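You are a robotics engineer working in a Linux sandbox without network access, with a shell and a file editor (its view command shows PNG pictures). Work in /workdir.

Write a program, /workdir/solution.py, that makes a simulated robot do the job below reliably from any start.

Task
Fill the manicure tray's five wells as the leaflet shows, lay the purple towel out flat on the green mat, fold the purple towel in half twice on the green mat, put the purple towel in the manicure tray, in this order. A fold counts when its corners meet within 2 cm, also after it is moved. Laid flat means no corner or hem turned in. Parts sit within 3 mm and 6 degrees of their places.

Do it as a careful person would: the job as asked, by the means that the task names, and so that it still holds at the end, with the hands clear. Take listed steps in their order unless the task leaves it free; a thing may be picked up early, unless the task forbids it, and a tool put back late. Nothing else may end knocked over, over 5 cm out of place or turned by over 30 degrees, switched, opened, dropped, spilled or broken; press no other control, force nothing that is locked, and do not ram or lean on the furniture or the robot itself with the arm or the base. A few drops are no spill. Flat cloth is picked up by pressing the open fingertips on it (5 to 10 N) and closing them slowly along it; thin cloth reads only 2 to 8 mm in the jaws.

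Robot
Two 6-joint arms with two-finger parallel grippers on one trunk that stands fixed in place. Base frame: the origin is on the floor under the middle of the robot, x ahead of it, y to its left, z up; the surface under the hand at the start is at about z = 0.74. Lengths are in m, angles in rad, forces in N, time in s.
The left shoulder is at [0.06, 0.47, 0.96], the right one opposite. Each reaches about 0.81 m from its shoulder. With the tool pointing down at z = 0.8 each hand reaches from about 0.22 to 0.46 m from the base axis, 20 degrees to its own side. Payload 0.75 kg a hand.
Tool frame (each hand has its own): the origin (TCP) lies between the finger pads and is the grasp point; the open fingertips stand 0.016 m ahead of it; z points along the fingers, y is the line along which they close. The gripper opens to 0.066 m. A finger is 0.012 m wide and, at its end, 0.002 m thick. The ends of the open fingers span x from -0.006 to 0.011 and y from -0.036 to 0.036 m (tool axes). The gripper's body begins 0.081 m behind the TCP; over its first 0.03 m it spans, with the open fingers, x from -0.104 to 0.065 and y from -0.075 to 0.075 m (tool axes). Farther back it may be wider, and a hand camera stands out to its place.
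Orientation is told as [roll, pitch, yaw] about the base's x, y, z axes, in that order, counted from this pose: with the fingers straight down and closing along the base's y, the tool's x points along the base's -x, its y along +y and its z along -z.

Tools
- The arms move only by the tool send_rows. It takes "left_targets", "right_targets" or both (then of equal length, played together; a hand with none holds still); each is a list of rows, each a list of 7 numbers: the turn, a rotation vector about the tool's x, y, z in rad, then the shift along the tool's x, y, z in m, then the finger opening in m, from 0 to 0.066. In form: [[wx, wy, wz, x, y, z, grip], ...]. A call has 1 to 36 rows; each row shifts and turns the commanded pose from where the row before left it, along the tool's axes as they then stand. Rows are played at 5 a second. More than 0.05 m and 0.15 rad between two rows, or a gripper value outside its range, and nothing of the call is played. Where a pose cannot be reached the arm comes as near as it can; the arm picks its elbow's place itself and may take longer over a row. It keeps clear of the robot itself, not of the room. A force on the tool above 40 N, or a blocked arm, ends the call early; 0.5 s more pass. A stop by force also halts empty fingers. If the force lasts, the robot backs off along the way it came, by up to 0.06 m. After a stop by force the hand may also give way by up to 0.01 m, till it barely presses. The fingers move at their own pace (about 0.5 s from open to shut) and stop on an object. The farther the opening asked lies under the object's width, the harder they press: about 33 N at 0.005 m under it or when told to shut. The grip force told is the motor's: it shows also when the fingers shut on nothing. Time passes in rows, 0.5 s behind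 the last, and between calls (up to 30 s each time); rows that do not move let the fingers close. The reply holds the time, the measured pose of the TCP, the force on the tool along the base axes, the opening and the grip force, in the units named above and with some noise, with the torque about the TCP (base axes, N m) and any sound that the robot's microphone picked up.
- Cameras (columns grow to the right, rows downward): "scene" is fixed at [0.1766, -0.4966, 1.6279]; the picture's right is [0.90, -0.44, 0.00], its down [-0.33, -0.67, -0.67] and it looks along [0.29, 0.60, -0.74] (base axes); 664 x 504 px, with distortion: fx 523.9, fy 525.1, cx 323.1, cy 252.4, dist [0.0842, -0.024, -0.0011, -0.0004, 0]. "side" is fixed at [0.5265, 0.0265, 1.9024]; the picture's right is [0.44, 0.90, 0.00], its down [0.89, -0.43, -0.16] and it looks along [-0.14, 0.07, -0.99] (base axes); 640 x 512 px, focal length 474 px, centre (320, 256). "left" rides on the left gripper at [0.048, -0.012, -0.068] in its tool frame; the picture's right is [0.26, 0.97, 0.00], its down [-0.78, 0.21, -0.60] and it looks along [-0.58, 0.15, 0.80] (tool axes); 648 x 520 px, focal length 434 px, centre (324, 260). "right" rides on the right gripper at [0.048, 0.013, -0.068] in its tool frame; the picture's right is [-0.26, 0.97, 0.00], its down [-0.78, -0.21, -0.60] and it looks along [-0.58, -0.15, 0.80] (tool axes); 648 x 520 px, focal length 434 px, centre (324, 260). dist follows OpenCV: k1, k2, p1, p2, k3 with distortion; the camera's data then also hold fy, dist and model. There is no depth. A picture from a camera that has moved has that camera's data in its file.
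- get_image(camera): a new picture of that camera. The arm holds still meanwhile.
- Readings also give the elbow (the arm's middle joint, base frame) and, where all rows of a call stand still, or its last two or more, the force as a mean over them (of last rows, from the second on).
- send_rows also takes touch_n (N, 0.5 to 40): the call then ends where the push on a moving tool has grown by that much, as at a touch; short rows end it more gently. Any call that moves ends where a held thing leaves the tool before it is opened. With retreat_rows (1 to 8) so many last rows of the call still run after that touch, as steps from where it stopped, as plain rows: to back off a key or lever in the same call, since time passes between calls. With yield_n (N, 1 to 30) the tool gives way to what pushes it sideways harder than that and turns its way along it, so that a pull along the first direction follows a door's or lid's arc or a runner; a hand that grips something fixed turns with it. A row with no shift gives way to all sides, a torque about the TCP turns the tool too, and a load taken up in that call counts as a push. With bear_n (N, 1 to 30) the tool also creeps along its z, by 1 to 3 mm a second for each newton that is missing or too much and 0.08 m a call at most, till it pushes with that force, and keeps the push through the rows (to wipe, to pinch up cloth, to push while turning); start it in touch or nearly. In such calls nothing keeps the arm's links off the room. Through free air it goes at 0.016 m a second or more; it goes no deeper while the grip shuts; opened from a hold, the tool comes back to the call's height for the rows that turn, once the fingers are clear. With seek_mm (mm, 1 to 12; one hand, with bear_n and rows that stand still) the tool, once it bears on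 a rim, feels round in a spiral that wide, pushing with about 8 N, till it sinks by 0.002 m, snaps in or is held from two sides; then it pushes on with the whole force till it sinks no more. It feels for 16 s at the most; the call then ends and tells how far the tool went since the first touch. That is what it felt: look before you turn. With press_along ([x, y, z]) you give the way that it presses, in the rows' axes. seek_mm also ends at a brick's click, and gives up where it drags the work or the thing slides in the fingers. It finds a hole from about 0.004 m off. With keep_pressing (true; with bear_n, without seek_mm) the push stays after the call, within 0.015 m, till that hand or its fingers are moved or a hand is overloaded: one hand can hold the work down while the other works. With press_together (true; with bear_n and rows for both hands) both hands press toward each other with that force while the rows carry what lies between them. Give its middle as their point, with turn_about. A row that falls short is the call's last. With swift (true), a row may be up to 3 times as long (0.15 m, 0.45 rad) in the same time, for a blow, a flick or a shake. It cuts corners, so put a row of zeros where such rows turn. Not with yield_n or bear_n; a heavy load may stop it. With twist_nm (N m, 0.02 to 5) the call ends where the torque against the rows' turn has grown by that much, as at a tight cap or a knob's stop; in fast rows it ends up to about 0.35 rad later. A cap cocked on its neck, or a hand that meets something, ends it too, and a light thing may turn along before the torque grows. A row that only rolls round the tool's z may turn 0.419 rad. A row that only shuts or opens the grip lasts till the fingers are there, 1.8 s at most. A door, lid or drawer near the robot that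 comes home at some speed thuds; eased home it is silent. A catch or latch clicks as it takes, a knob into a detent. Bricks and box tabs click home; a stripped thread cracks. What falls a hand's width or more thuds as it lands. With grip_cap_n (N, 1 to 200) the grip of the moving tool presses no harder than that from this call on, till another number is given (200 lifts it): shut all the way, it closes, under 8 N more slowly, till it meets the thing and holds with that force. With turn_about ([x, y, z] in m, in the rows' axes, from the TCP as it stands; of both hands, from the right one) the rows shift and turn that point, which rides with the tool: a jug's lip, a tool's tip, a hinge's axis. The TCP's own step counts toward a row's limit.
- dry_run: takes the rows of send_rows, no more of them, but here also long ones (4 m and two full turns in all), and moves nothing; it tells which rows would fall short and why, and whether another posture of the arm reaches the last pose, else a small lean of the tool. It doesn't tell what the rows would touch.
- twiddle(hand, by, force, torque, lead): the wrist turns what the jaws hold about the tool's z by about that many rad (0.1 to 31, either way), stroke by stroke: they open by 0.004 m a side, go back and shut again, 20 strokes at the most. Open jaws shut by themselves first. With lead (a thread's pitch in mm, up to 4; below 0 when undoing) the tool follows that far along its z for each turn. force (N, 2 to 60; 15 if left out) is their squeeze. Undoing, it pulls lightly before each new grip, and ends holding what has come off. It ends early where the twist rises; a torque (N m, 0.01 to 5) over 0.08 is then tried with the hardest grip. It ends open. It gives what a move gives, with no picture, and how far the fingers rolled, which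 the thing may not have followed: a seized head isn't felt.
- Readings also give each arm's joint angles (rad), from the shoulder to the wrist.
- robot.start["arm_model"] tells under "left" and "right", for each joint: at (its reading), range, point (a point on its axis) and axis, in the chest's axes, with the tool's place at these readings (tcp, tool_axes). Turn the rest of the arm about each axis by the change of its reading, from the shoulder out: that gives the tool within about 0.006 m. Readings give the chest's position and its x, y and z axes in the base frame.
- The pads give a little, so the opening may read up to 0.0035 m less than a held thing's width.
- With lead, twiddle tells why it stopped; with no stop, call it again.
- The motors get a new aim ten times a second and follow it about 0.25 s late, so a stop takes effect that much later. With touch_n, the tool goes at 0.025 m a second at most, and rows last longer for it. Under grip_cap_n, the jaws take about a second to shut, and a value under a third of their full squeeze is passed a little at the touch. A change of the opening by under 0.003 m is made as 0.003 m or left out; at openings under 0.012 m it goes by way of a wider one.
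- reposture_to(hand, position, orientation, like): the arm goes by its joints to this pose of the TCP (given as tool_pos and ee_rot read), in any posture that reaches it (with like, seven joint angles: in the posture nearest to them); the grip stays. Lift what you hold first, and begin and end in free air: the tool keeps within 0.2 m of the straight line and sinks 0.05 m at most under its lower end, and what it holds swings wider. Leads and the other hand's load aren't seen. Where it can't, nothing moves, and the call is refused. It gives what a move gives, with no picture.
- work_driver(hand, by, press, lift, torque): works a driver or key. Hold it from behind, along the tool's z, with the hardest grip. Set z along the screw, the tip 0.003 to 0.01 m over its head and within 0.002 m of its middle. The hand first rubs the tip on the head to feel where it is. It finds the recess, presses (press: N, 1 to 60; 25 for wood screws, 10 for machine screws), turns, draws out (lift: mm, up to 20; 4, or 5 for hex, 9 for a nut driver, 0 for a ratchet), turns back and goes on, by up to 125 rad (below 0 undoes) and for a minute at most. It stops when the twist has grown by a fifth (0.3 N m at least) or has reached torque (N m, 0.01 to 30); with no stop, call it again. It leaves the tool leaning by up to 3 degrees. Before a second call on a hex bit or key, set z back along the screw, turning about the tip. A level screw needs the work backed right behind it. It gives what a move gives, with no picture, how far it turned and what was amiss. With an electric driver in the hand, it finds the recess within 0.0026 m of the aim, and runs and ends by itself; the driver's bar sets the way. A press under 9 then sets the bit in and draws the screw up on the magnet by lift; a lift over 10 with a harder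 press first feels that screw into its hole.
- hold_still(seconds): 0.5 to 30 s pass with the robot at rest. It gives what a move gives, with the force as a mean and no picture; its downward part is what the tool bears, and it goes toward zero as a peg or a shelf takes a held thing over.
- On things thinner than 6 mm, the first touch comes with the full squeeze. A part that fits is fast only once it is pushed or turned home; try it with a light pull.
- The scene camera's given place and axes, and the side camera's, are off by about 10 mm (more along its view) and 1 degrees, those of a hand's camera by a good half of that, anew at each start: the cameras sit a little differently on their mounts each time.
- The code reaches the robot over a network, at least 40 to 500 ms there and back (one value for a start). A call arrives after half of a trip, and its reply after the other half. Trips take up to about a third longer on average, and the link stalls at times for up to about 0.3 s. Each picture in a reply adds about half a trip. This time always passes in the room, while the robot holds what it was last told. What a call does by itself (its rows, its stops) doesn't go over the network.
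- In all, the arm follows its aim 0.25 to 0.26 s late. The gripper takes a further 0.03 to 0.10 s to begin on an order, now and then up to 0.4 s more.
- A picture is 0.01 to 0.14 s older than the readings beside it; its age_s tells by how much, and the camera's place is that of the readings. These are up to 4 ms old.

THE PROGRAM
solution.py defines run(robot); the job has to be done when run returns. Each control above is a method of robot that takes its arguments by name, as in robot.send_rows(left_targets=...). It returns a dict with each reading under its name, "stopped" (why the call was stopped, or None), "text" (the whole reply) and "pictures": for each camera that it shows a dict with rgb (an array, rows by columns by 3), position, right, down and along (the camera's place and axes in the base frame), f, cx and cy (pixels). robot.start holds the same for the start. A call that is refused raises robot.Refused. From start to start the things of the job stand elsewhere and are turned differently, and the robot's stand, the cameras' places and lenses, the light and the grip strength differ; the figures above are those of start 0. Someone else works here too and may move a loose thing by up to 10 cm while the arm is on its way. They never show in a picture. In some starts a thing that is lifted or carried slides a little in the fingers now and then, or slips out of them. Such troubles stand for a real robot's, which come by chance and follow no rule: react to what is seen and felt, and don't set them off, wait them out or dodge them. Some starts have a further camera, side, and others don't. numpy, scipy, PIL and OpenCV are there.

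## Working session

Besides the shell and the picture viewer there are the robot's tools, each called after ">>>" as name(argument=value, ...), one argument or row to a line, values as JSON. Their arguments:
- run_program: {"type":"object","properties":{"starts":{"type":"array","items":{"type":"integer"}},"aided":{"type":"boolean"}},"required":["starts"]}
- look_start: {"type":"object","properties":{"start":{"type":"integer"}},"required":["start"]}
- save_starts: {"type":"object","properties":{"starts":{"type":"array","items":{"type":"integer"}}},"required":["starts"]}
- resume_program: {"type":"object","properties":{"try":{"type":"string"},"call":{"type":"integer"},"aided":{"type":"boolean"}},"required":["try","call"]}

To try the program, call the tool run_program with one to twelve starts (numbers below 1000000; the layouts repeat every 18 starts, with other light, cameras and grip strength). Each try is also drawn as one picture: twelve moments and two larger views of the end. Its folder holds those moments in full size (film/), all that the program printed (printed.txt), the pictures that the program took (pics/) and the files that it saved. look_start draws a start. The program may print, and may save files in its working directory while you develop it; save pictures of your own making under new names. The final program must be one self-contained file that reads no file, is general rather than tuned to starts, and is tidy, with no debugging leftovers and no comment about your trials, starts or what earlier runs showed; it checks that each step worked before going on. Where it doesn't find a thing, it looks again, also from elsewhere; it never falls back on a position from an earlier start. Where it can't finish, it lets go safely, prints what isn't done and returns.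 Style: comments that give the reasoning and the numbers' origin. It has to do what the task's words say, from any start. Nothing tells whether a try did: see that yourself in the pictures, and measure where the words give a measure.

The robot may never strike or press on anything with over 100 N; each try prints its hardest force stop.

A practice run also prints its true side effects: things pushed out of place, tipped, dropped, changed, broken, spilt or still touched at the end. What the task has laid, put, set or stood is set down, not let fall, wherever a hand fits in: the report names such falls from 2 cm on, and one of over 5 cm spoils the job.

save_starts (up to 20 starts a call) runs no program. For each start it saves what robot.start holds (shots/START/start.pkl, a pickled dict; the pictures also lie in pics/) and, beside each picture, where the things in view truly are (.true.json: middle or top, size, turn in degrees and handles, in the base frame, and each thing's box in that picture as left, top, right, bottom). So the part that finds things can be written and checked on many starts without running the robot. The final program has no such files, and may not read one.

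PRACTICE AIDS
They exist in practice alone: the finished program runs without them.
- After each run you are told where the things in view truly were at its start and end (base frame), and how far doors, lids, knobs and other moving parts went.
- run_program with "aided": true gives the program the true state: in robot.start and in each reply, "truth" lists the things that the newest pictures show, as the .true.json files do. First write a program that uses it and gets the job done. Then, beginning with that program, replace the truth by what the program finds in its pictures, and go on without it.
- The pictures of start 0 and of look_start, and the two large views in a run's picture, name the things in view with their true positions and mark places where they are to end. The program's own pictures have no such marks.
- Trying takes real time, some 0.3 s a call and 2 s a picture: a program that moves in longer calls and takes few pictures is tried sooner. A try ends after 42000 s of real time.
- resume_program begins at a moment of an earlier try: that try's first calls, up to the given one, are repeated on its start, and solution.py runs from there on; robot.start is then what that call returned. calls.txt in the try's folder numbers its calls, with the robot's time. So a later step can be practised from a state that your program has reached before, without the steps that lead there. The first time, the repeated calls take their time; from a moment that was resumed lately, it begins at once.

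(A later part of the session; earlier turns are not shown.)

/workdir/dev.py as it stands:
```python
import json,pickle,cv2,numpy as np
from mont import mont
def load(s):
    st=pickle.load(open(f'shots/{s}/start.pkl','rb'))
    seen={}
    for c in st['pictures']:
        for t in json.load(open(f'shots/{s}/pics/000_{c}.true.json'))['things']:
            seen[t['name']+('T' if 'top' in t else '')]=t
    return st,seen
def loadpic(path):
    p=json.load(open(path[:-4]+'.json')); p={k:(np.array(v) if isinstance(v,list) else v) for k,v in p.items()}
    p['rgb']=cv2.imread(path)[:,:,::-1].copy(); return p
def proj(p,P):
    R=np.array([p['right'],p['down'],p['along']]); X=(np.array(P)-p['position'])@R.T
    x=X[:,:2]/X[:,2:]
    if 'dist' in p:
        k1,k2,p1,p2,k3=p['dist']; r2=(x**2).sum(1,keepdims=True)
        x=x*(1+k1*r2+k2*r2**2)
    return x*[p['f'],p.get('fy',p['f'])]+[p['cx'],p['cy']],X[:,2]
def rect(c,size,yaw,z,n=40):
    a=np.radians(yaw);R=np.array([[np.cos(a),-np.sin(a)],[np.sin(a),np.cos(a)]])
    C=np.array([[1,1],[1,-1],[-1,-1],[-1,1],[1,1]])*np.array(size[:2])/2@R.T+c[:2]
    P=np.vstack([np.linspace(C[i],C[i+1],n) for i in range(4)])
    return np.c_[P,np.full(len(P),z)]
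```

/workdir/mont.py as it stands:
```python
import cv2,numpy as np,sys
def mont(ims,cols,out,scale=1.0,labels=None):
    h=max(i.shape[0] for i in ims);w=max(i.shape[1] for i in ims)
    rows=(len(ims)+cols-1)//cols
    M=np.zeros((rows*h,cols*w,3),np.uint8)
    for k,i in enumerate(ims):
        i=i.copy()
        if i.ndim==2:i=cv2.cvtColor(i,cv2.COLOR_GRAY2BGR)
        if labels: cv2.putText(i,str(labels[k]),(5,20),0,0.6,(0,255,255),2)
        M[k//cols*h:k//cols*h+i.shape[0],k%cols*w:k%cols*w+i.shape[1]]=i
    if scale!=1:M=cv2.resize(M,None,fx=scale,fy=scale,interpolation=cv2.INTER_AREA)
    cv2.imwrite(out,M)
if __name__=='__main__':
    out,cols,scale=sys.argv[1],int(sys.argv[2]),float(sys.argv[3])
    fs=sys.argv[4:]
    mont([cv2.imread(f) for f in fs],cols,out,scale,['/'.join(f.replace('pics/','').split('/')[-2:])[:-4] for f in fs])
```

View /workdir/v/a.png

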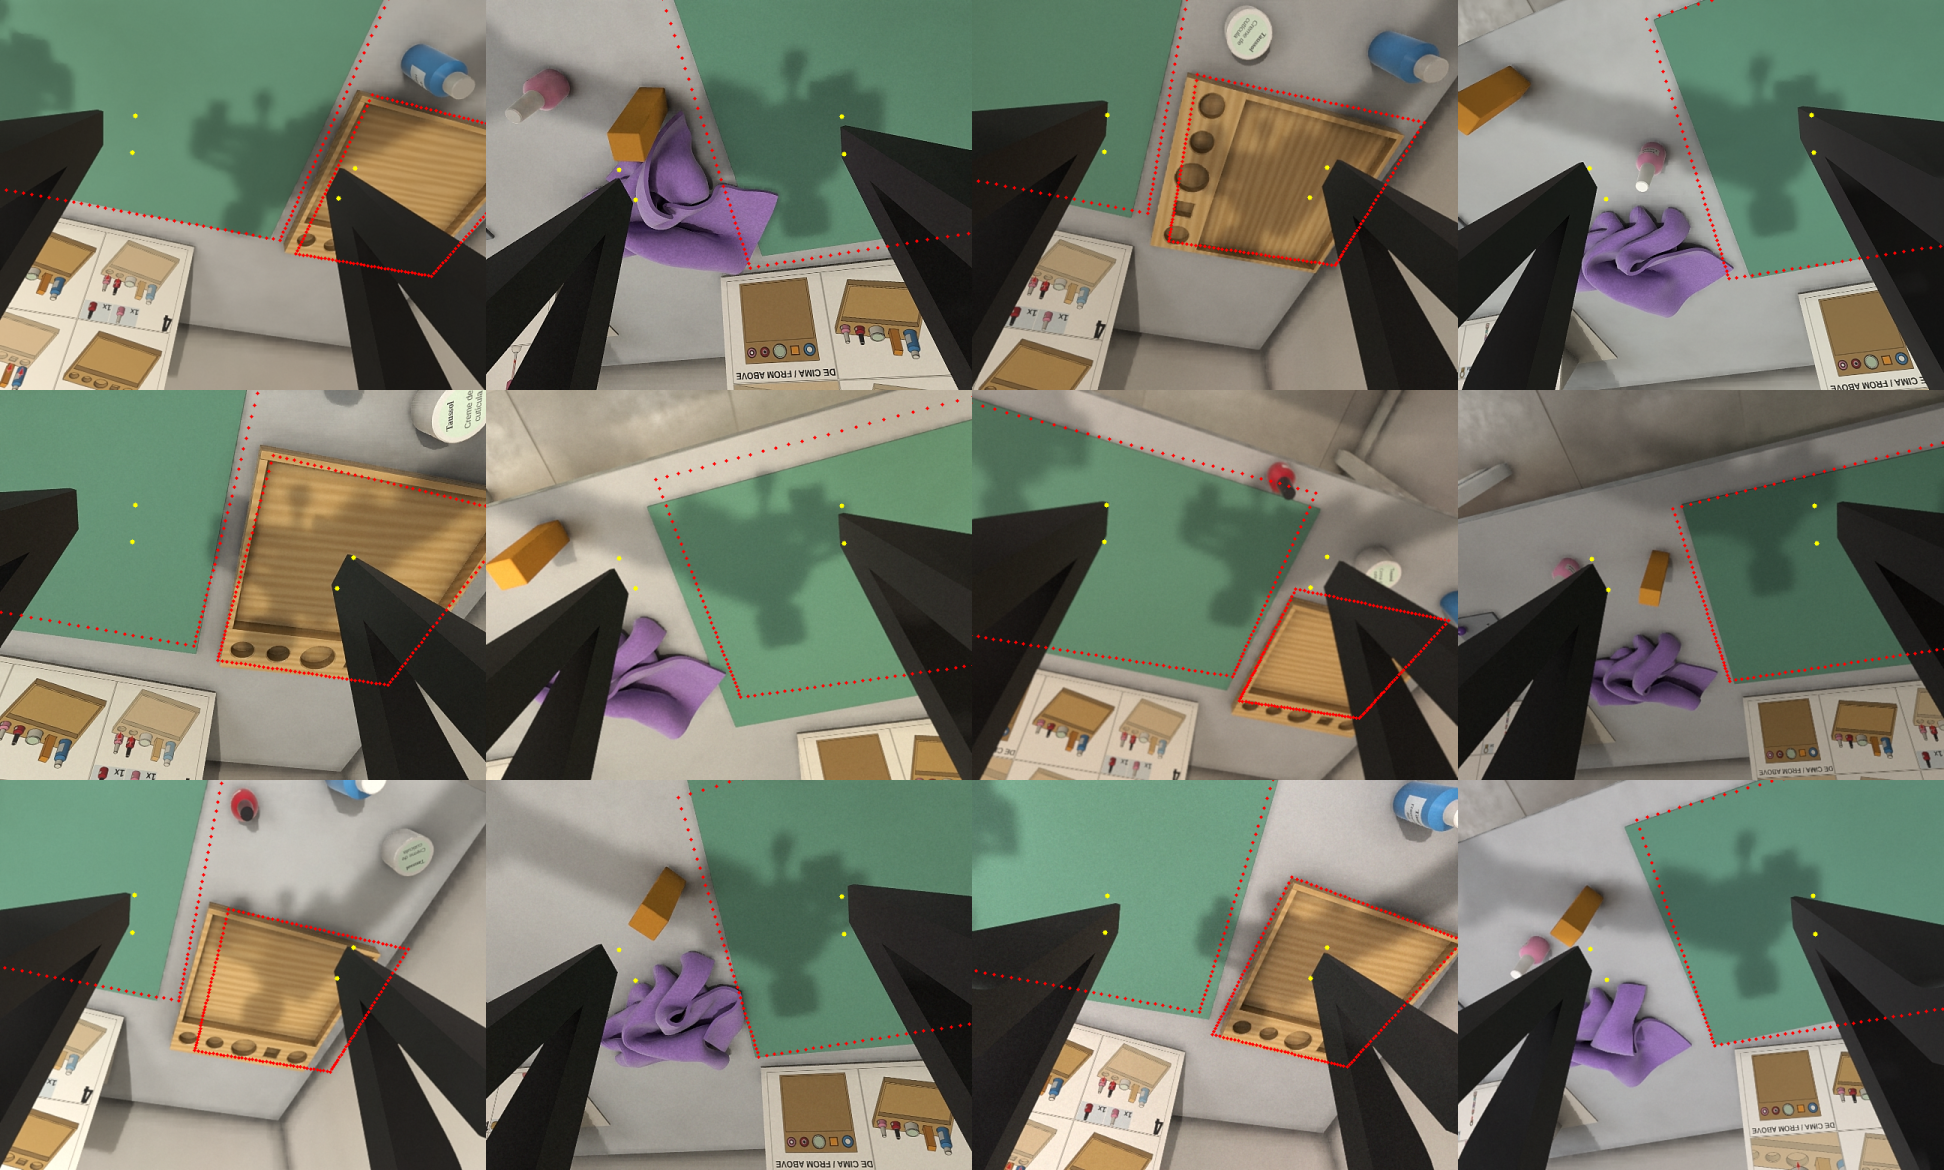

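```bash
cd /workdir; mkdir -p src; cat > src/a_kin.py <<'E'
import cv2
import numpy as np
from scipy import ndimage
from scipy.optimize import least_squares
from scipy.spatial.transform import Rotation

# ======================================================================================
# Geometry and kinematics
# ======================================================================================

TABLE_Z = 0.74                          # from the robot's data sheet
MAT_Z = TABLE_Z + 0.003                 # the mat is 3 mm thick
OPEN = 0.066                            # widest opening of the jaws
TIP = 0.016                             # the fingertips stand this far ahead of the TCP
UP = np.array([0.0, 0.0, 1.0])
DOWN_POSE = np.diag([-1.0, 1.0, -1.0])  # tool axes when ee_rot reads zero

# Link lengths and joint ranges, taken from robot.start["arm_model"].
SHOULDER = {"left": np.array([0.06, 0.47, 0.96]), "right": np.array([0.06, -0.47, 0.96])}
MIRROR = {"left": -1.0, "right": 1.0}   # the left arm counts its three roll joints backwards
UPPER_ARM = np.array([0.0596, 0.0, 0.3])
FOREARM = 0.3
HAND = 0.1997
JOINT_LOW = np.array([-3.054, -1.815, 0.035, -3.054, -1.832, -3.054])
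JOINT_HIGH = np.array([3.054, 1.2217, 3.106, 3.054, 2.199, 3.054])


def unit(v):
    v = np.asarray(v, float)
    return v / np.maximum(np.linalg.norm(v, axis=-1, keepdims=True), 1e-12)


def norm(v):
    return np.linalg.norm(v, axis=-1)


def wrap(angle, period=2 * np.pi):
    return (angle + period / 2) % period - period / 2


def heading(v):
    return np.arctan2(v[1], v[0])


def towards(angle):
    return np.array([np.cos(angle), np.sin(angle)])


def left_of(v):
    v = np.asarray(v, float)
    return np.stack([-v[..., 1], v[..., 0]], axis=-1)


def at_height(xy, z):
    xy = np.asarray(xy, float)[..., :2]
    return np.concatenate([xy, np.broadcast_to(np.asarray(z, float)[..., None], xy.shape[:-1] + (1,))], axis=-1)


def turn(rotvec):
    return cv2.Rodrigues(np.asarray(rotvec, float))[0]


def turn_of(matrix):
    return Rotation.from_matrix(matrix).as_rotvec()


def turn_z(angle):
    return turn(UP * angle)


class Pose:
    """A place and three axes (the columns of R) in some outer frame."""

    def __init__(self, p, R):
        self.p, self.R = np.array(p, float), np.array(R, float)

    def __matmul__(self, other):
        return Pose(self.p + self.R @ other.p, self.R @ other.R)

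    def inv(self):
        return Pose(-self.R.T @ self.p, self.R.T)

    def outer(self, points):
        return np.asarray(points) @ self.R.T + self.p

    def inner(self, points):
        return (np.asarray(points) - self.p) @ self.R

    def shifted(self, shift):
        return Pose(self.p + shift, self.R)

    def ahead(self, distance):
        return self.shifted(self.R[:, 2] * distance)

    def blend(self, other, share):
        return Pose(self.p + share * (other.p - self.p), self.R @ turn(share * turn_of(self.R.T @ other.R)))


def tool_axes(yaw, lean=0.0, lean_to=0.0):
    """Fingers down, camera facing `yaw`, then the fingertips swung by `lean` towards `lean_to`."""
    return turn(lean * np.array([np.sin(lean_to), -np.cos(lean_to), 0.0])) @ turn_z(yaw) @ DOWN_POSE


def joint_frames(side, q):
    """A point on each joint's axis, the axes, and the tool's pose, for six joint angles."""
    m = MIRROR[side]
    chain = (((0, 0, 0), (0, 0, m)), ((0, 0, 0), (0, 1, 0)), (UPPER_ARM, (0, 1, 0)),
             ((0, 0, FOREARM), (0, 0, m)), ((0, 0, 0), (0, 1, 0)), ((0, 0, 0), (0, 0, m)))
    p, R, points, axes = SHOULDER[side], np.eye(3), [], []
    for (link, axis), angle in zip(chain, q):
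        p = p + R @ link
        points.append(p)
        axes.append(R @ axis)
        R = R @ turn(np.multiply(axis, angle))
    return np.array(points), np.array(axes), Pose(p + R[:, 2] * HAND, R)


def joints_for(side, pose):
    """Elbow-up joint angles for a tool pose, or None beyond the arm's length."""
    w = pose.p - HAND * pose.R[:, 2] - SHOULDER[side]
    upper, crank = norm(UPPER_ARM), np.arctan2(UPPER_ARM[0], UPPER_ARM[2])
    cos_bend = (w @ w - upper ** 2 - FOREARM ** 2) / (2 * upper * FOREARM)
    if abs(cos_bend) > 1:
        return None
    bend, swing = np.arccos(cos_bend), heading(w)
    lift = (np.arctan2(norm(w[:2]), w[2]) - crank
            - np.arctan2(FOREARM * np.sin(bend), upper + FOREARM * cos_bend))
    R = (turn_z(swing) @ turn([0, lift + bend + crank, 0])).T @ pose.R
    m = MIRROR[side]
    return np.array([m * swing, lift, bend + crank, m * np.arctan2(R[1, 2], R[0, 2]),
                     np.arccos(np.clip(R[2, 2], -1, 1)), m * np.arctan2(R[2, 1], -R[2, 0])])


def reachable(side, pose, spare=0.012):
    """Whether the arm gets there with `spare` metres of stretch left for corrections."""
    out = at_height(unit((pose.p - SHOULDER[side])[:2]), 0.0)
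    for shift in (0.0, spare):
        q = joints_for(side, pose.shifted(out * shift))
        # A wrist bent by under 0.25 rad is near its singularity and spins the forearm.
        if q is None or np.any(q < JOINT_LOW + 0.01) or np.any(q > JOINT_HIGH - 0.01) or q[4] < 0.25:
            return False
    return True
E
python3 -c "
exec(open('src/a_kin.py').read())
from dev import *
for s in range(4):
    st,T=load(s)
    for c in ['left','right']:
        am=st['arm_model'][c];q=np.delete(am['at'],2)
        P,A,t=joint_frames(c,q)
        R=Rotation.from_euler('xyz',st[c+'_ee_rot']).as_matrix()@DOWN_POSE
        p=st['pictures'][c]; C=Pose(p['position'],np.array([p['right'],p['down'],p['along']]).T)
        M=Pose(np.array(am['tcp'])+[0,0,.96],np.array(am['tool_axes']).T).inv()@C
        print(np.round(t.p-am['tcp']-[0,0,.96],4),np.round(turn_of(t.R@np.array(am['tool_axes'])),4),np.round(turn_of(t.R@R.T),4),np.round(joints_for(c,t)-q,4),M.p.round(4),turn_of(M.R).round(4))
"

```

```text
[-0.  0.  0.] [ 0.0001  0.0009 -0.0009] [-0.001   0.0004 -0.0015] [ 0.  0.  0.  0. -0. -0.] [ 0.0482 -0.0133 -0.0688] [-0.5429 -0.4185  1.2641]
[-0.  0.  0.] [0.0002 0.0007 0.0008] [0.0002 0.001  0.0004] [ 0. -0.  0. -0.  0.  0.] [ 0.0482  0.0126 -0.0674] [-0.4472 -0.583   1.7585]
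[-0.     -0.      0.0001] [ 0.      0.0008 -0.0007] [-0.0006  0.0009 -0.0002] [-0.  0. -0.  0.  0. -0.] [ 0.0483 -0.0134 -0.0687] [-0.5457 -0.4191  1.2634]
[-0.0001  0.0001  0.    ] [-0.      0.0007  0.0008] [-0.0009  0.0007  0.0002] [ 0. -0.  0.  0. -0.  0.] [ 0.048   0.0127 -0.0677] [-0.4507 -0.5824  1.7584]
[ 0.     -0.0001  0.    ] [-0.0001  0.0008 -0.0007] [-0.0004 -0.0002 -0.0003] [ 0. -0.  0.  0.  0. -0.] [ 0.0483 -0.0132 -0.069 ] [-0.5425 -0.4188  1.262 ]
[-0. -0. -0.] [-0.      0.0009  0.0007] [-0.      0.0011  0.0005] [ 0.  0.  0. -0. -0.  0.] [ 0.0482  0.0125 -0.0678] [-0.4467 -0.5827  1.757 ]
[-0.0001 -0.      0.    ] [ 0.      0.0007 -0.0009] [-0.0005  0.0002 -0.0001] [-0.  0. -0.  0.  0. -0.] [ 0.048  -0.0134 -0.0687] [-0.5434 -0.4201  1.2657]
[-0.      0.0001 -0.    ] [0.     0.0007 0.0008] [-0.0006 -0.0004  0.0013] [ 0. -0.  0.  0. -0.  0.] [ 0.0481  0.0126 -0.0674] [-0.448  -0.5839  1.7607]
```

```bash
cd /workdir; mkdir -p exp; cat > exp/base.py <<'E'
import pickle
class Rig:
    def __init__(s,robot):
        s.robot=robot; s.r=robot.start; s.log=[]
        s.cmd={k:s.read(k) for k in SHOULDER}; s.grip={k:OPEN for k in SHOULDER}
    def q(s,k): return np.delete(s.r[k+'_joint angles'],2)
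    def read(s,k): return Pose(s.r[k+'_tool_pos'],Rotation.from_euler('xyz',s.r[k+'_ee_rot']).as_matrix()@DOWN_POSE)
    def move(s,goals,step=0.03,grip=None,still=0,**kw):
        n=1
        for k,g in goals.items():
            n=max(n,int(np.ceil(norm(g.p-s.cmd[k].p)/step)),int(np.ceil(norm(turn_of(s.cmd[k].R.T@g.R))/0.13)))
        rows={}
        for k,g in goals.items():
            if grip is not None: s.grip[k]=grip
            a=s.cmd[k];prev=a;L=[]
            for i in range(1,n+1):
                b=a.blend(g,i/n); d=prev.inv()@b; prev=b
                L.append([*turn_of(d.R).tolist(),*d.p.tolist(),s.grip[k]])
            L+= [[0,0,0,0,0,0,s.grip[k]]]*still
            rows[k+'_targets']=L; s.cmd[k]=g
        for i in range(0,n+still,36):
            s.r=s.robot.send_rows(**{k:v[i:i+36] for k,v in rows.items()},**kw)
            if s.r['stopped']:
                print('STOP',s.r['stopped'])
                for k in goals: s.cmd[k]=s.read(k)
                break
        ex=[k for k in s.r if k not in s.robot.start and 'allow' not in k and 'mean' not in k]
        if ex: print({k:s.r[k] for k in ex})
    def pic(s,c,tag=''):
        r=s.robot.get_image(camera=c); p=r['pictures'][c]
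        s.truth=r.get('truth')
        s.log.append(dict(cam=c,tag=tag,pic=p,r={k:v for k,v in s.r.items() if k!='pictures'},cmd={k:(v.p,v.R) for k,v in s.cmd.items()},truth=r.get('truth')))
        return p
    def save(s): pickle.dump(s.log,open('log.pkl','wb'))
def T_of(truth): return {t['name']+('T' if 'top' in t else ''):t for t in truth}
E
cat > exp/e1.py <<'E'
def run(robot):
    g=Rig(robot); T=T_of(robot.start['truth']); rng=np.random.default_rng(1)
    mat=np.array(T['green matT']['top']); tray=np.array(T['manicure tray']['centre'])
    for w in (0.066,0.045,0.025,0.012,0.066):
        g.move(dict(g.cmd),grip=w,still=2); g.pic('left','fing');g.pic('right','fing')
    def sample(k):
        for _ in range(10000):
            sg=1 if k=='left' else -1
            tgt=mat+[rng.choice([-.18,.18]),sg*.23,0]
            if k=='left' and rng.random()<.7: tgt=tray+np.r_[rng.uniform(-.08,.08,2),0]
            yaw=rng.uniform(-2.2,2.2); lean=rng.choice([0,rng.uniform(0,.6)]); 
            R=tool_axes(yaw,lean,heading(tgt-SHOULDER[k]))
            d=R@unit([-.35,0.1*sg,1]); h=rng.uniform(.13,.3)
            p=tgt+d*h/d[2]
            P=Pose(p,R)
            if reachable(k,P) and p[0]<mat[0]+.1+(.1 if abs(p[1]-mat[1])>.36 else 0) and p[0]>.27 and (p[1]-mat[1])*sg>.16 and p[1]<tray[1]+.1 and p[1]>-.4 and p[2]>.88 and abs(joints_for(k,P)[5])<2.6: return P,yaw
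    yaws={k:0 for k in SHOULDER}
    for i in range(26):
        G={k:sample(k) for k in SHOULDER}
        mid={}
        for k in SHOULDER:
            p=(g.cmd[k].p+G[k][0].p)/2; p[2]=max(p[2],.95)
            for lean in np.arange(0,1,.1):
                mid[k]=Pose(p,tool_axes((yaws[k]+G[k][1])/2,lean,heading(p-SHOULDER[k])))
                if reachable(k,mid[k]):break
            yaws[k]=G[k][1]
        g.move(mid); g.move({k:G[k][0] for k in G},still=1)
        for k in SHOULDER:
            g.pic(k,'cal')
    g.pic('scene');g.pic('side')
    g.save()
E
cat src/a_kin.py exp/base.py exp/e1.py > solution.py
```

```text
(no output)
```

>>> run_program(
  starts=[1,2,4,6],
  aided=true,
)

```text
start 1: the program ran to its end; ended at 137 s after 121 calls; force stops 0; side effects: none; picture: runs/003_start1/film.png
truly, at the start (base frame, m): manicure tray middle [0.589, 0.523, 0.751], turned -87.0 degrees; red polish bottle middle [0.311, 0.205, 0.775], turned -32.0 degrees; remover bottle middle [0.377, 0.581, 0.789], turned -172.0 degrees; cuticle cream jar middle [0.407, 0.426, 0.76], turned -20.0 degrees; pink polish bottle middle [0.452, -0.17, 0.775], turned -108.0 degrees; nail buffer block middle [0.334, -0.275, 0.785], turned -67.0 degrees; purple towel middle [0.592, -0.272, 0.762], its own corners [[0.57, -0.169, 0.743], [0.538, -0.306, 0.743], [0.638, -0.395, 0.743], [0.665, -0.133, 0.743]], 29% lying open; green mat top [0.511, 0.12, 0.743], turned 90.0 degrees; manicure tray top [0.587, 0.555, 0.746], turned 3.0 degrees
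truly, at the end (base frame, m): manicure tray middle [0.589, 0.523, 0.751], turned -87.0 degrees; red polish bottle middle [0.311, 0.205, 0.775], turned -32.0 degrees; remover bottle middle [0.377, 0.581, 0.789], turned -172.0 degrees; cuticle cream jar middle [0.407, 0.426, 0.76], turned -20.0 degrees; pink polish bottle middle [0.452, -0.17, 0.775], turned -108.0 degrees; nail buffer block middle [0.334, -0.275, 0.785], turned -67.0 degrees; purple towel middle [0.592, -0.272, 0.762], its own corners [[0.57, -0.169, 0.743], [0.538, -0.306, 0.743], [0.638, -0.395, 0.743], [0.665, -0.133, 0.743]], 29% lying open; green mat top [0.511, 0.12, 0.743], turned 90.0 degrees; manicure tray top [0.587, 0.555, 0.746], turned 3.0 degrees; white round bead middle [0.506, -0.49, 0.753], turned -90.0 degrees; purple round bead middle [0.456, -0.54, 0.753], turned -90.0 degrees; gold flat bead middle [0.556, -0.49, 0.75], turned -90.0 degrees; black round bead middle [0.506, -0.54, 0.753], turned -90.0 degrees

start 2: the program ran to its end; ended at 137 s after 121 calls; force stops 0; side effects: none; picture: runs/003_start2/film.png
truly, at the start (base frame, m): manicure tray middle [0.6, 0.46, 0.751], turned 2.0 degrees; red polish bottle middle [0.36, 0.208, 0.775], turned -31.0 degrees; remover bottle middle [0.385, 0.361, 0.789], turned 8.0 degrees; cuticle cream jar middle [0.405, 0.465, 0.76], turned -149.0 degrees; pink polish bottle middle [0.385, -0.377, 0.775], turned -110.0 degrees; nail buffer block middle [0.378, -0.27, 0.785], turned 90.0 degrees; purple towel middle [0.584, -0.3, 0.762], its own corners [[0.534, -0.203, 0.743], [0.549, -0.337, 0.742], [0.652, -0.415, 0.743], [0.621, -0.147, 0.747]], 28% lying open; green mat top [0.561, 0.07, 0.743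], turned 90.0 degrees; manicure tray top [0.568, 0.458, 0.746], turned 92.0 degrees
truly, at the end (base frame, m): manicure tray middle [0.6, 0.46, 0.751], turned 2.0 degrees; red polish bottle middle [0.36, 0.208, 0.775], turned -31.0 degrees; remover bottle middle [0.385, 0.361, 0.789], turned 8.0 degrees; cuticle cream jar middle [0.405, 0.465, 0.76], turned -149.0 degrees; pink polish bottle middle [0.385, -0.377, 0.775], turned -110.0 degrees; nail buffer block middle [0.378, -0.27, 0.785], turned 90.0 degrees; purple towel middle [0.584, -0.3, 0.762], its own corners [[0.534, -0.203, 0.743], [0.549, -0.337, 0.742], [0.652, -0.415, 0.743], [0.621, -0.147, 0.747]], 28% lying open; green mat top [0.561, 0.07, 0.743], turned 90.0 degrees; manicure tray top [0.568, 0.458, 0.746], turned 92.0 degrees; white round bead middle [0.556, -0.54, 0.753], turned -90.0 degrees

start 4: the program ran to its end; ended at 148 s after 121 calls; force stops 0; side effects: none; picture: runs/003_start4/film.png
truly, at the start (base frame, m): manicure tray middle [0.643, 0.522, 0.751], turned 1.0 degrees; red polish bottle middle [0.382, 0.398, 0.775], turned -11.0 degrees; remover bottle middle [0.32, 0.488, 0.789], turned 163.0 degrees; cuticle cream jar middle [0.369, 0.597, 0.76], turned -46.0 degrees; pink polish bottle middle [0.311, -0.007, 0.775], turned -1.0 degrees; nail buffer block middle [0.411, -0.158, 0.785], turned 40.0 degrees; purple towel middle [0.596, -0.217, 0.762], its own corners [[0.514, -0.136, 0.743], [0.57, -0.273, 0.743], [0.688, -0.317, 0.743], [0.594, -0.162, 0.791]], 25% lying open; green mat top [0.511, 0.12, 0.743], turned 90.0 degrees; manicure tray top [0.612, 0.521, 0.746], turned 91.0 degrees
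truly, at the end (base frame, m): manicure tray middle [0.643, 0.522, 0.751], turned 1.0 degrees; red polish bottle middle [0.382, 0.398, 0.775], turned -11.0 degrees; remover bottle middle [0.32, 0.488, 0.789], turned 163.0 degrees; cuticle cream jar middle [0.369, 0.597, 0.76], turned -46.0 degrees; pink polish bottle middle [0.311, -0.007, 0.775], turned -1.0 degrees; nail buffer block middle [0.411, -0.158, 0.785], turned 40.0 degrees; purple towel middle [0.596, -0.217, 0.762], its own corners [[0.514, -0.136, 0.743], [0.57, -0.273, 0.743], [0.688, -0.317, 0.743], [0.594, -0.162, 0.791]], 25% lying open; green mat top [0.511, 0.12, 0.743], turned 90.0 degrees; manicure tray top [0.612, 0.521, 0.746], turned 91.0 degrees; white round bead middle [0.506, -0.49, 0.753], turned -90.0 degrees; purple round bead middle [0.456, -0.54, 0.753], turned -90.0 degrees; gold flat bead middle [0.556, -0.49, 0.75], turned -90.0 degrees; black round bead middle [0.506, -0.54, 0.753], turned -90.0 degrees

start 6: the program ran to its end; ended at 212 s after 121 calls; force stops 0; side effects: none; picture: runs/003_start6/film.png
truly, at the start (base frame, m): manicure tray middle [0.542, 0.47, 0.751], turned -5.0 degrees; red polish bottle middle [0.256, 0.12, 0.775], turned -103.0 degrees; remover bottle middle [0.283, 0.452, 0.789], turned 62.0 degrees; cuticle cream jar middle [0.312, 0.575, 0.76], turned 128.0 degrees; pink polish bottle middle [0.38, -0.341, 0.775], turned -55.0 degrees; nail buffer block middle [0.339, -0.241, 0.785], turned 118.0 degrees; purple towel middle [0.555, -0.341, 0.762], its own corners [[0.488, -0.229, 0.743], [0.509, -0.387, 0.743], [0.622, -0.448, 0.743], [0.633, -0.204, 0.743]], 29% lying open; green mat top [0.461, 0.07, 0.743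], turned 90.0 degrees; manicure tray top [0.51, 0.473, 0.746], turned 85.0 degrees
truly, at the end (base frame, m): manicure tray middle [0.542, 0.47, 0.751], turned -5.0 degrees; red polish bottle middle [0.256, 0.12, 0.775], turned -103.0 degrees; remover bottle middle [0.283, 0.452, 0.789], turned 62.0 degrees; cuticle cream jar middle [0.312, 0.575, 0.76], turned 128.0 degrees; pink polish bottle middle [0.38, -0.341, 0.775], turned -55.0 degrees; purple towel middle [0.555, -0.341, 0.762], its own corners [[0.488, -0.229, 0.743], [0.509, -0.387, 0.743], [0.622, -0.448, 0.743], [0.633, -0.204, 0.743]], 29% lying open; green mat top [0.461, 0.07, 0.743], turned 90.0 degrees; manicure tray top [0.51, 0.473, 0.746], turned 85.0 degrees; manicure tray leaflet middle [0.791, 0.057, 0.873], turned -99.0 degrees; white round bead middle [0.456, -0.54, 0.753], turned -90.0 degrees
```

```bash
cd /workdir; ls runs runs/003*
```

```text
runs:
002_start0
003_start1
003_start2
003_start4
003_start6

runs/003_start1:
calls.txt
film
film.png
log.pkl
pics
printed.txt
solution.py

runs/003_start2:
calls.txt
film
film.png
log.pkl
pics
printed.txt
solution.py

runs/003_start4:
calls.txt
film
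film.png
log.pkl
pics
printed.txt
solution.py

runs/003_start6:
calls.txt
film
film.png
log.pkl
pics
printed.txt
solution.py
```

```bash
cd /workdir; cat runs/003_start*/printed.txt | head; ls -l --time-style=full-iso runs/003*/log.pkl; python3 -c "
from dev import *
L=pickle.load(open('runs/003_start6/log.pkl','rb'))
ims=[e['pic']['rgb'][:,:,::-1] for e in L if e['tag']=='cal' and e['cam']=='left']
mont(ims[:20],5,'v/a.png',0.6,list(range(20)))
"
```

```text
-rw-r--r-- 1 agent agent 64938243 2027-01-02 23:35:32.743344948 +0000 runs/003_start1/log.pkl
-rw-r--r-- 1 agent agent 64928427 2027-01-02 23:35:33.999344892 +0000 runs/003_start2/log.pkl
-rw-r--r-- 1 agent agent 64937732 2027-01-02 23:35:30.531345048 +0000 runs/003_start4/log.pkl
-rw-r--r-- 1 agent agent 64951201 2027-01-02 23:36:05.319343485 +0000 runs/003_start6/log.pkl
```

View /workdir/v/a.png

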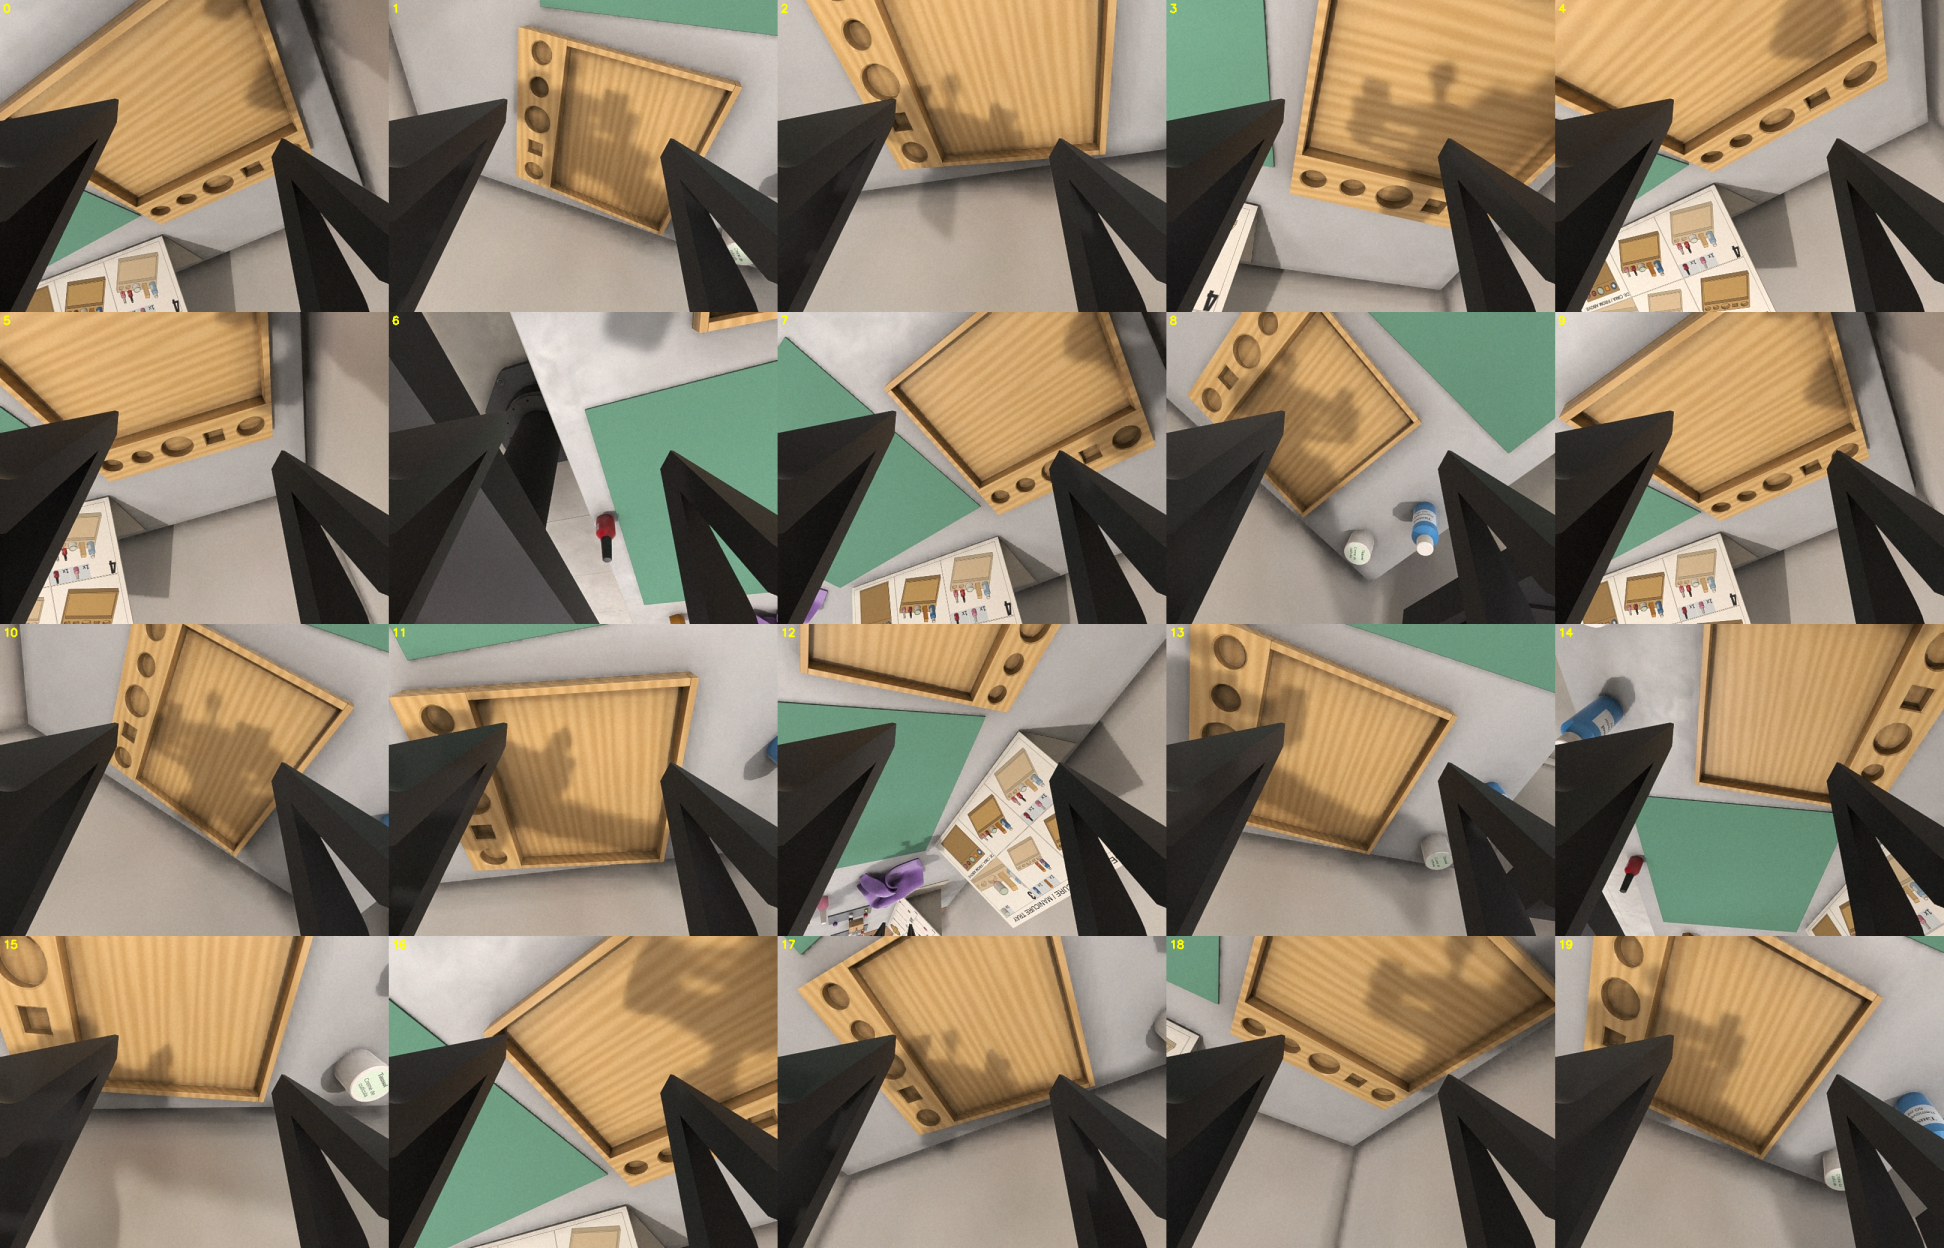

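```bash
cd /workdir; df -h . | tail -1; python3 -c "import matplotlib" ; cat > exp/col.py <<'E'
import sys; sys.path.insert(0,'.')
from dev import *
def wb(rgb):
    f=cv2.GaussianBlur(rgb,(0,0),0.8).astype(np.float32)
    s=f[::4,::4].reshape(-1,3); g=np.ones(3,np.float32)
    for lim in (.38,.2,.12):
        t=s*g; mx=t.max(1); sat=1-t.min(1)/np.maximum(mx,1)
        k=(sat<lim)&(mx>85)&(s.max(1)<250)
        if k.sum()<100:break
        m=np.median(s[k]/s[k].mean(1,keepdims=True),0); g=1/m
    return f*g,g
H=np.zeros((2,256,360))
for s in range(20):
    st,T=load(s);o=[]
    for c,p in st['pictures'].items():
        f,g=wb(p['rgb']); o.append(np.round(g,2).tolist())
        for j,ff in enumerate([f/g,f]):
            h=cv2.cvtColor(ff/255,cv2.COLOR_RGB2HSV).reshape(-1,3); h=h[h[:,2]>.15]
            np.add.at(H[j],((h[:,1]*255).astype(int),h[:,0].astype(int)%360),1)
    print(s,np.round(o,2).tolist())
ims=[]
for j in range(2):
    im=cv2.applyColorMap((np.log1p(H[j])/np.log1p(H[j].max())*255).astype(np.uint8),cv2.COLORMAP_JET)
    im=cv2.resize(im,None,fx=4,fy=2,interpolation=0)
    for x in range(0,360,20): cv2.line(im,(x*4,0),(x*4,512),(255,255,255),1);cv2.putText(im,str(x),(x*4+2,505),0,.5,(255,255,255))
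    for y in range(1,10): cv2.line(im,(0,int(y*51)),(1440,int(y*51)),(200,200,200),1)
    ims.append(im)
mont(ims,1,'v/a.png')
E
python3 exp/col.py
```

```text
/dev/vda        252G  1.9G   80G   3% /
0 [[0.94, 0.98, 1.09], [0.97, 0.99, 1.04], [1.18, 0.83, 1.04], [0.96, 0.99, 1.06]]
1 [[0.91, 1.0, 1.12], [0.99, 0.99, 1.02], [0.95, 0.99, 1.07], [0.96, 0.99, 1.06]]
2 [[0.96, 0.98, 1.07], [0.94, 0.98, 1.09], [0.96, 0.98, 1.06], [0.9, 0.99, 1.14]]
3 [[0.91, 1.0, 1.11], [0.96, 0.99, 1.05], [0.92, 0.99, 1.1], [0.94, 1.0, 1.07]]
4 [[0.93, 0.99, 1.09], [0.97, 0.99, 1.04], [0.96, 0.99, 1.05], [0.97, 0.99, 1.05]]
5 [[0.99, 1.0, 1.02], [0.99, 1.0, 1.0], [1.25, 0.84, 0.98], [1.0, 0.99, 1.01]]
6 [[0.94, 1.0, 1.06], [0.99, 1.0, 1.0], [0.96, 1.0, 1.04], [0.97, 1.0, 1.03]]
7 [[0.92, 1.0, 1.1], [0.97, 0.99, 1.04], [0.92, 1.0, 1.09], [0.93, 1.0, 1.08]]
8 [[0.98, 0.99, 1.04], [1.01, 0.99, 1.0], [1.26, 0.84, 0.99], [1.02, 0.98, 1.0]]
9 [[0.89, 1.0, 1.15], [0.9, 1.01, 1.12], [0.93, 0.99, 1.09], [0.92, 0.99, 1.1]]
10 [[0.96, 1.0, 1.05], [0.95, 1.0, 1.05], [1.16, 0.85, 1.05], [0.97, 0.99, 1.04]]
11 [[0.9, 0.99, 1.13], [0.91, 1.0, 1.11], [0.92, 0.99, 1.1], [0.93, 0.99, 1.1]]
12 [[0.97, 1.0, 1.04], [1.01, 0.99, 1.0], [0.97, 0.99, 1.03], [0.94, 1.0, 1.07]]
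13 [[0.94, 0.99, 1.08], [0.95, 0.99, 1.07], [0.94, 0.99, 1.07], [0.93, 1.0, 1.08]]
14 [[0.95, 0.99, 1.07], [0.96, 1.01, 1.04], [0.95, 1.0, 1.06], [0.95, 0.99, 1.07]]
15 [[0.92, 0.98, 1.13], [0.98, 0.98, 1.04], [1.22, 0.82, 1.03], [0.96, 0.98, 1.06]]
16 [[0.96, 0.99, 1.05], [0.98, 0.99, 1.03], [1.2, 0.84, 1.02], [0.96, 0.99, 1.06]]
17 [[0.9, 0.98, 1.15], [0.95, 0.99, 1.07], [0.93, 0.98, 1.1], [0.87, 1.0, 1.17]]
18 [[0.91, 1.0, 1.11], [0.97, 0.99, 1.04], [0.93, 0.99, 1.08], [0.97, 0.98, 1.05]]
19 [[0.95, 0.99, 1.07], [0.97, 0.99, 1.04], [1.18, 0.84, 1.03], [0.96, 0.99, 1.05]]Traceback (most recent call last):
  File "<string>", line 1, in <module>
    import matplotlib
ModuleNotFoundError: No module named 'matplotlib'
```

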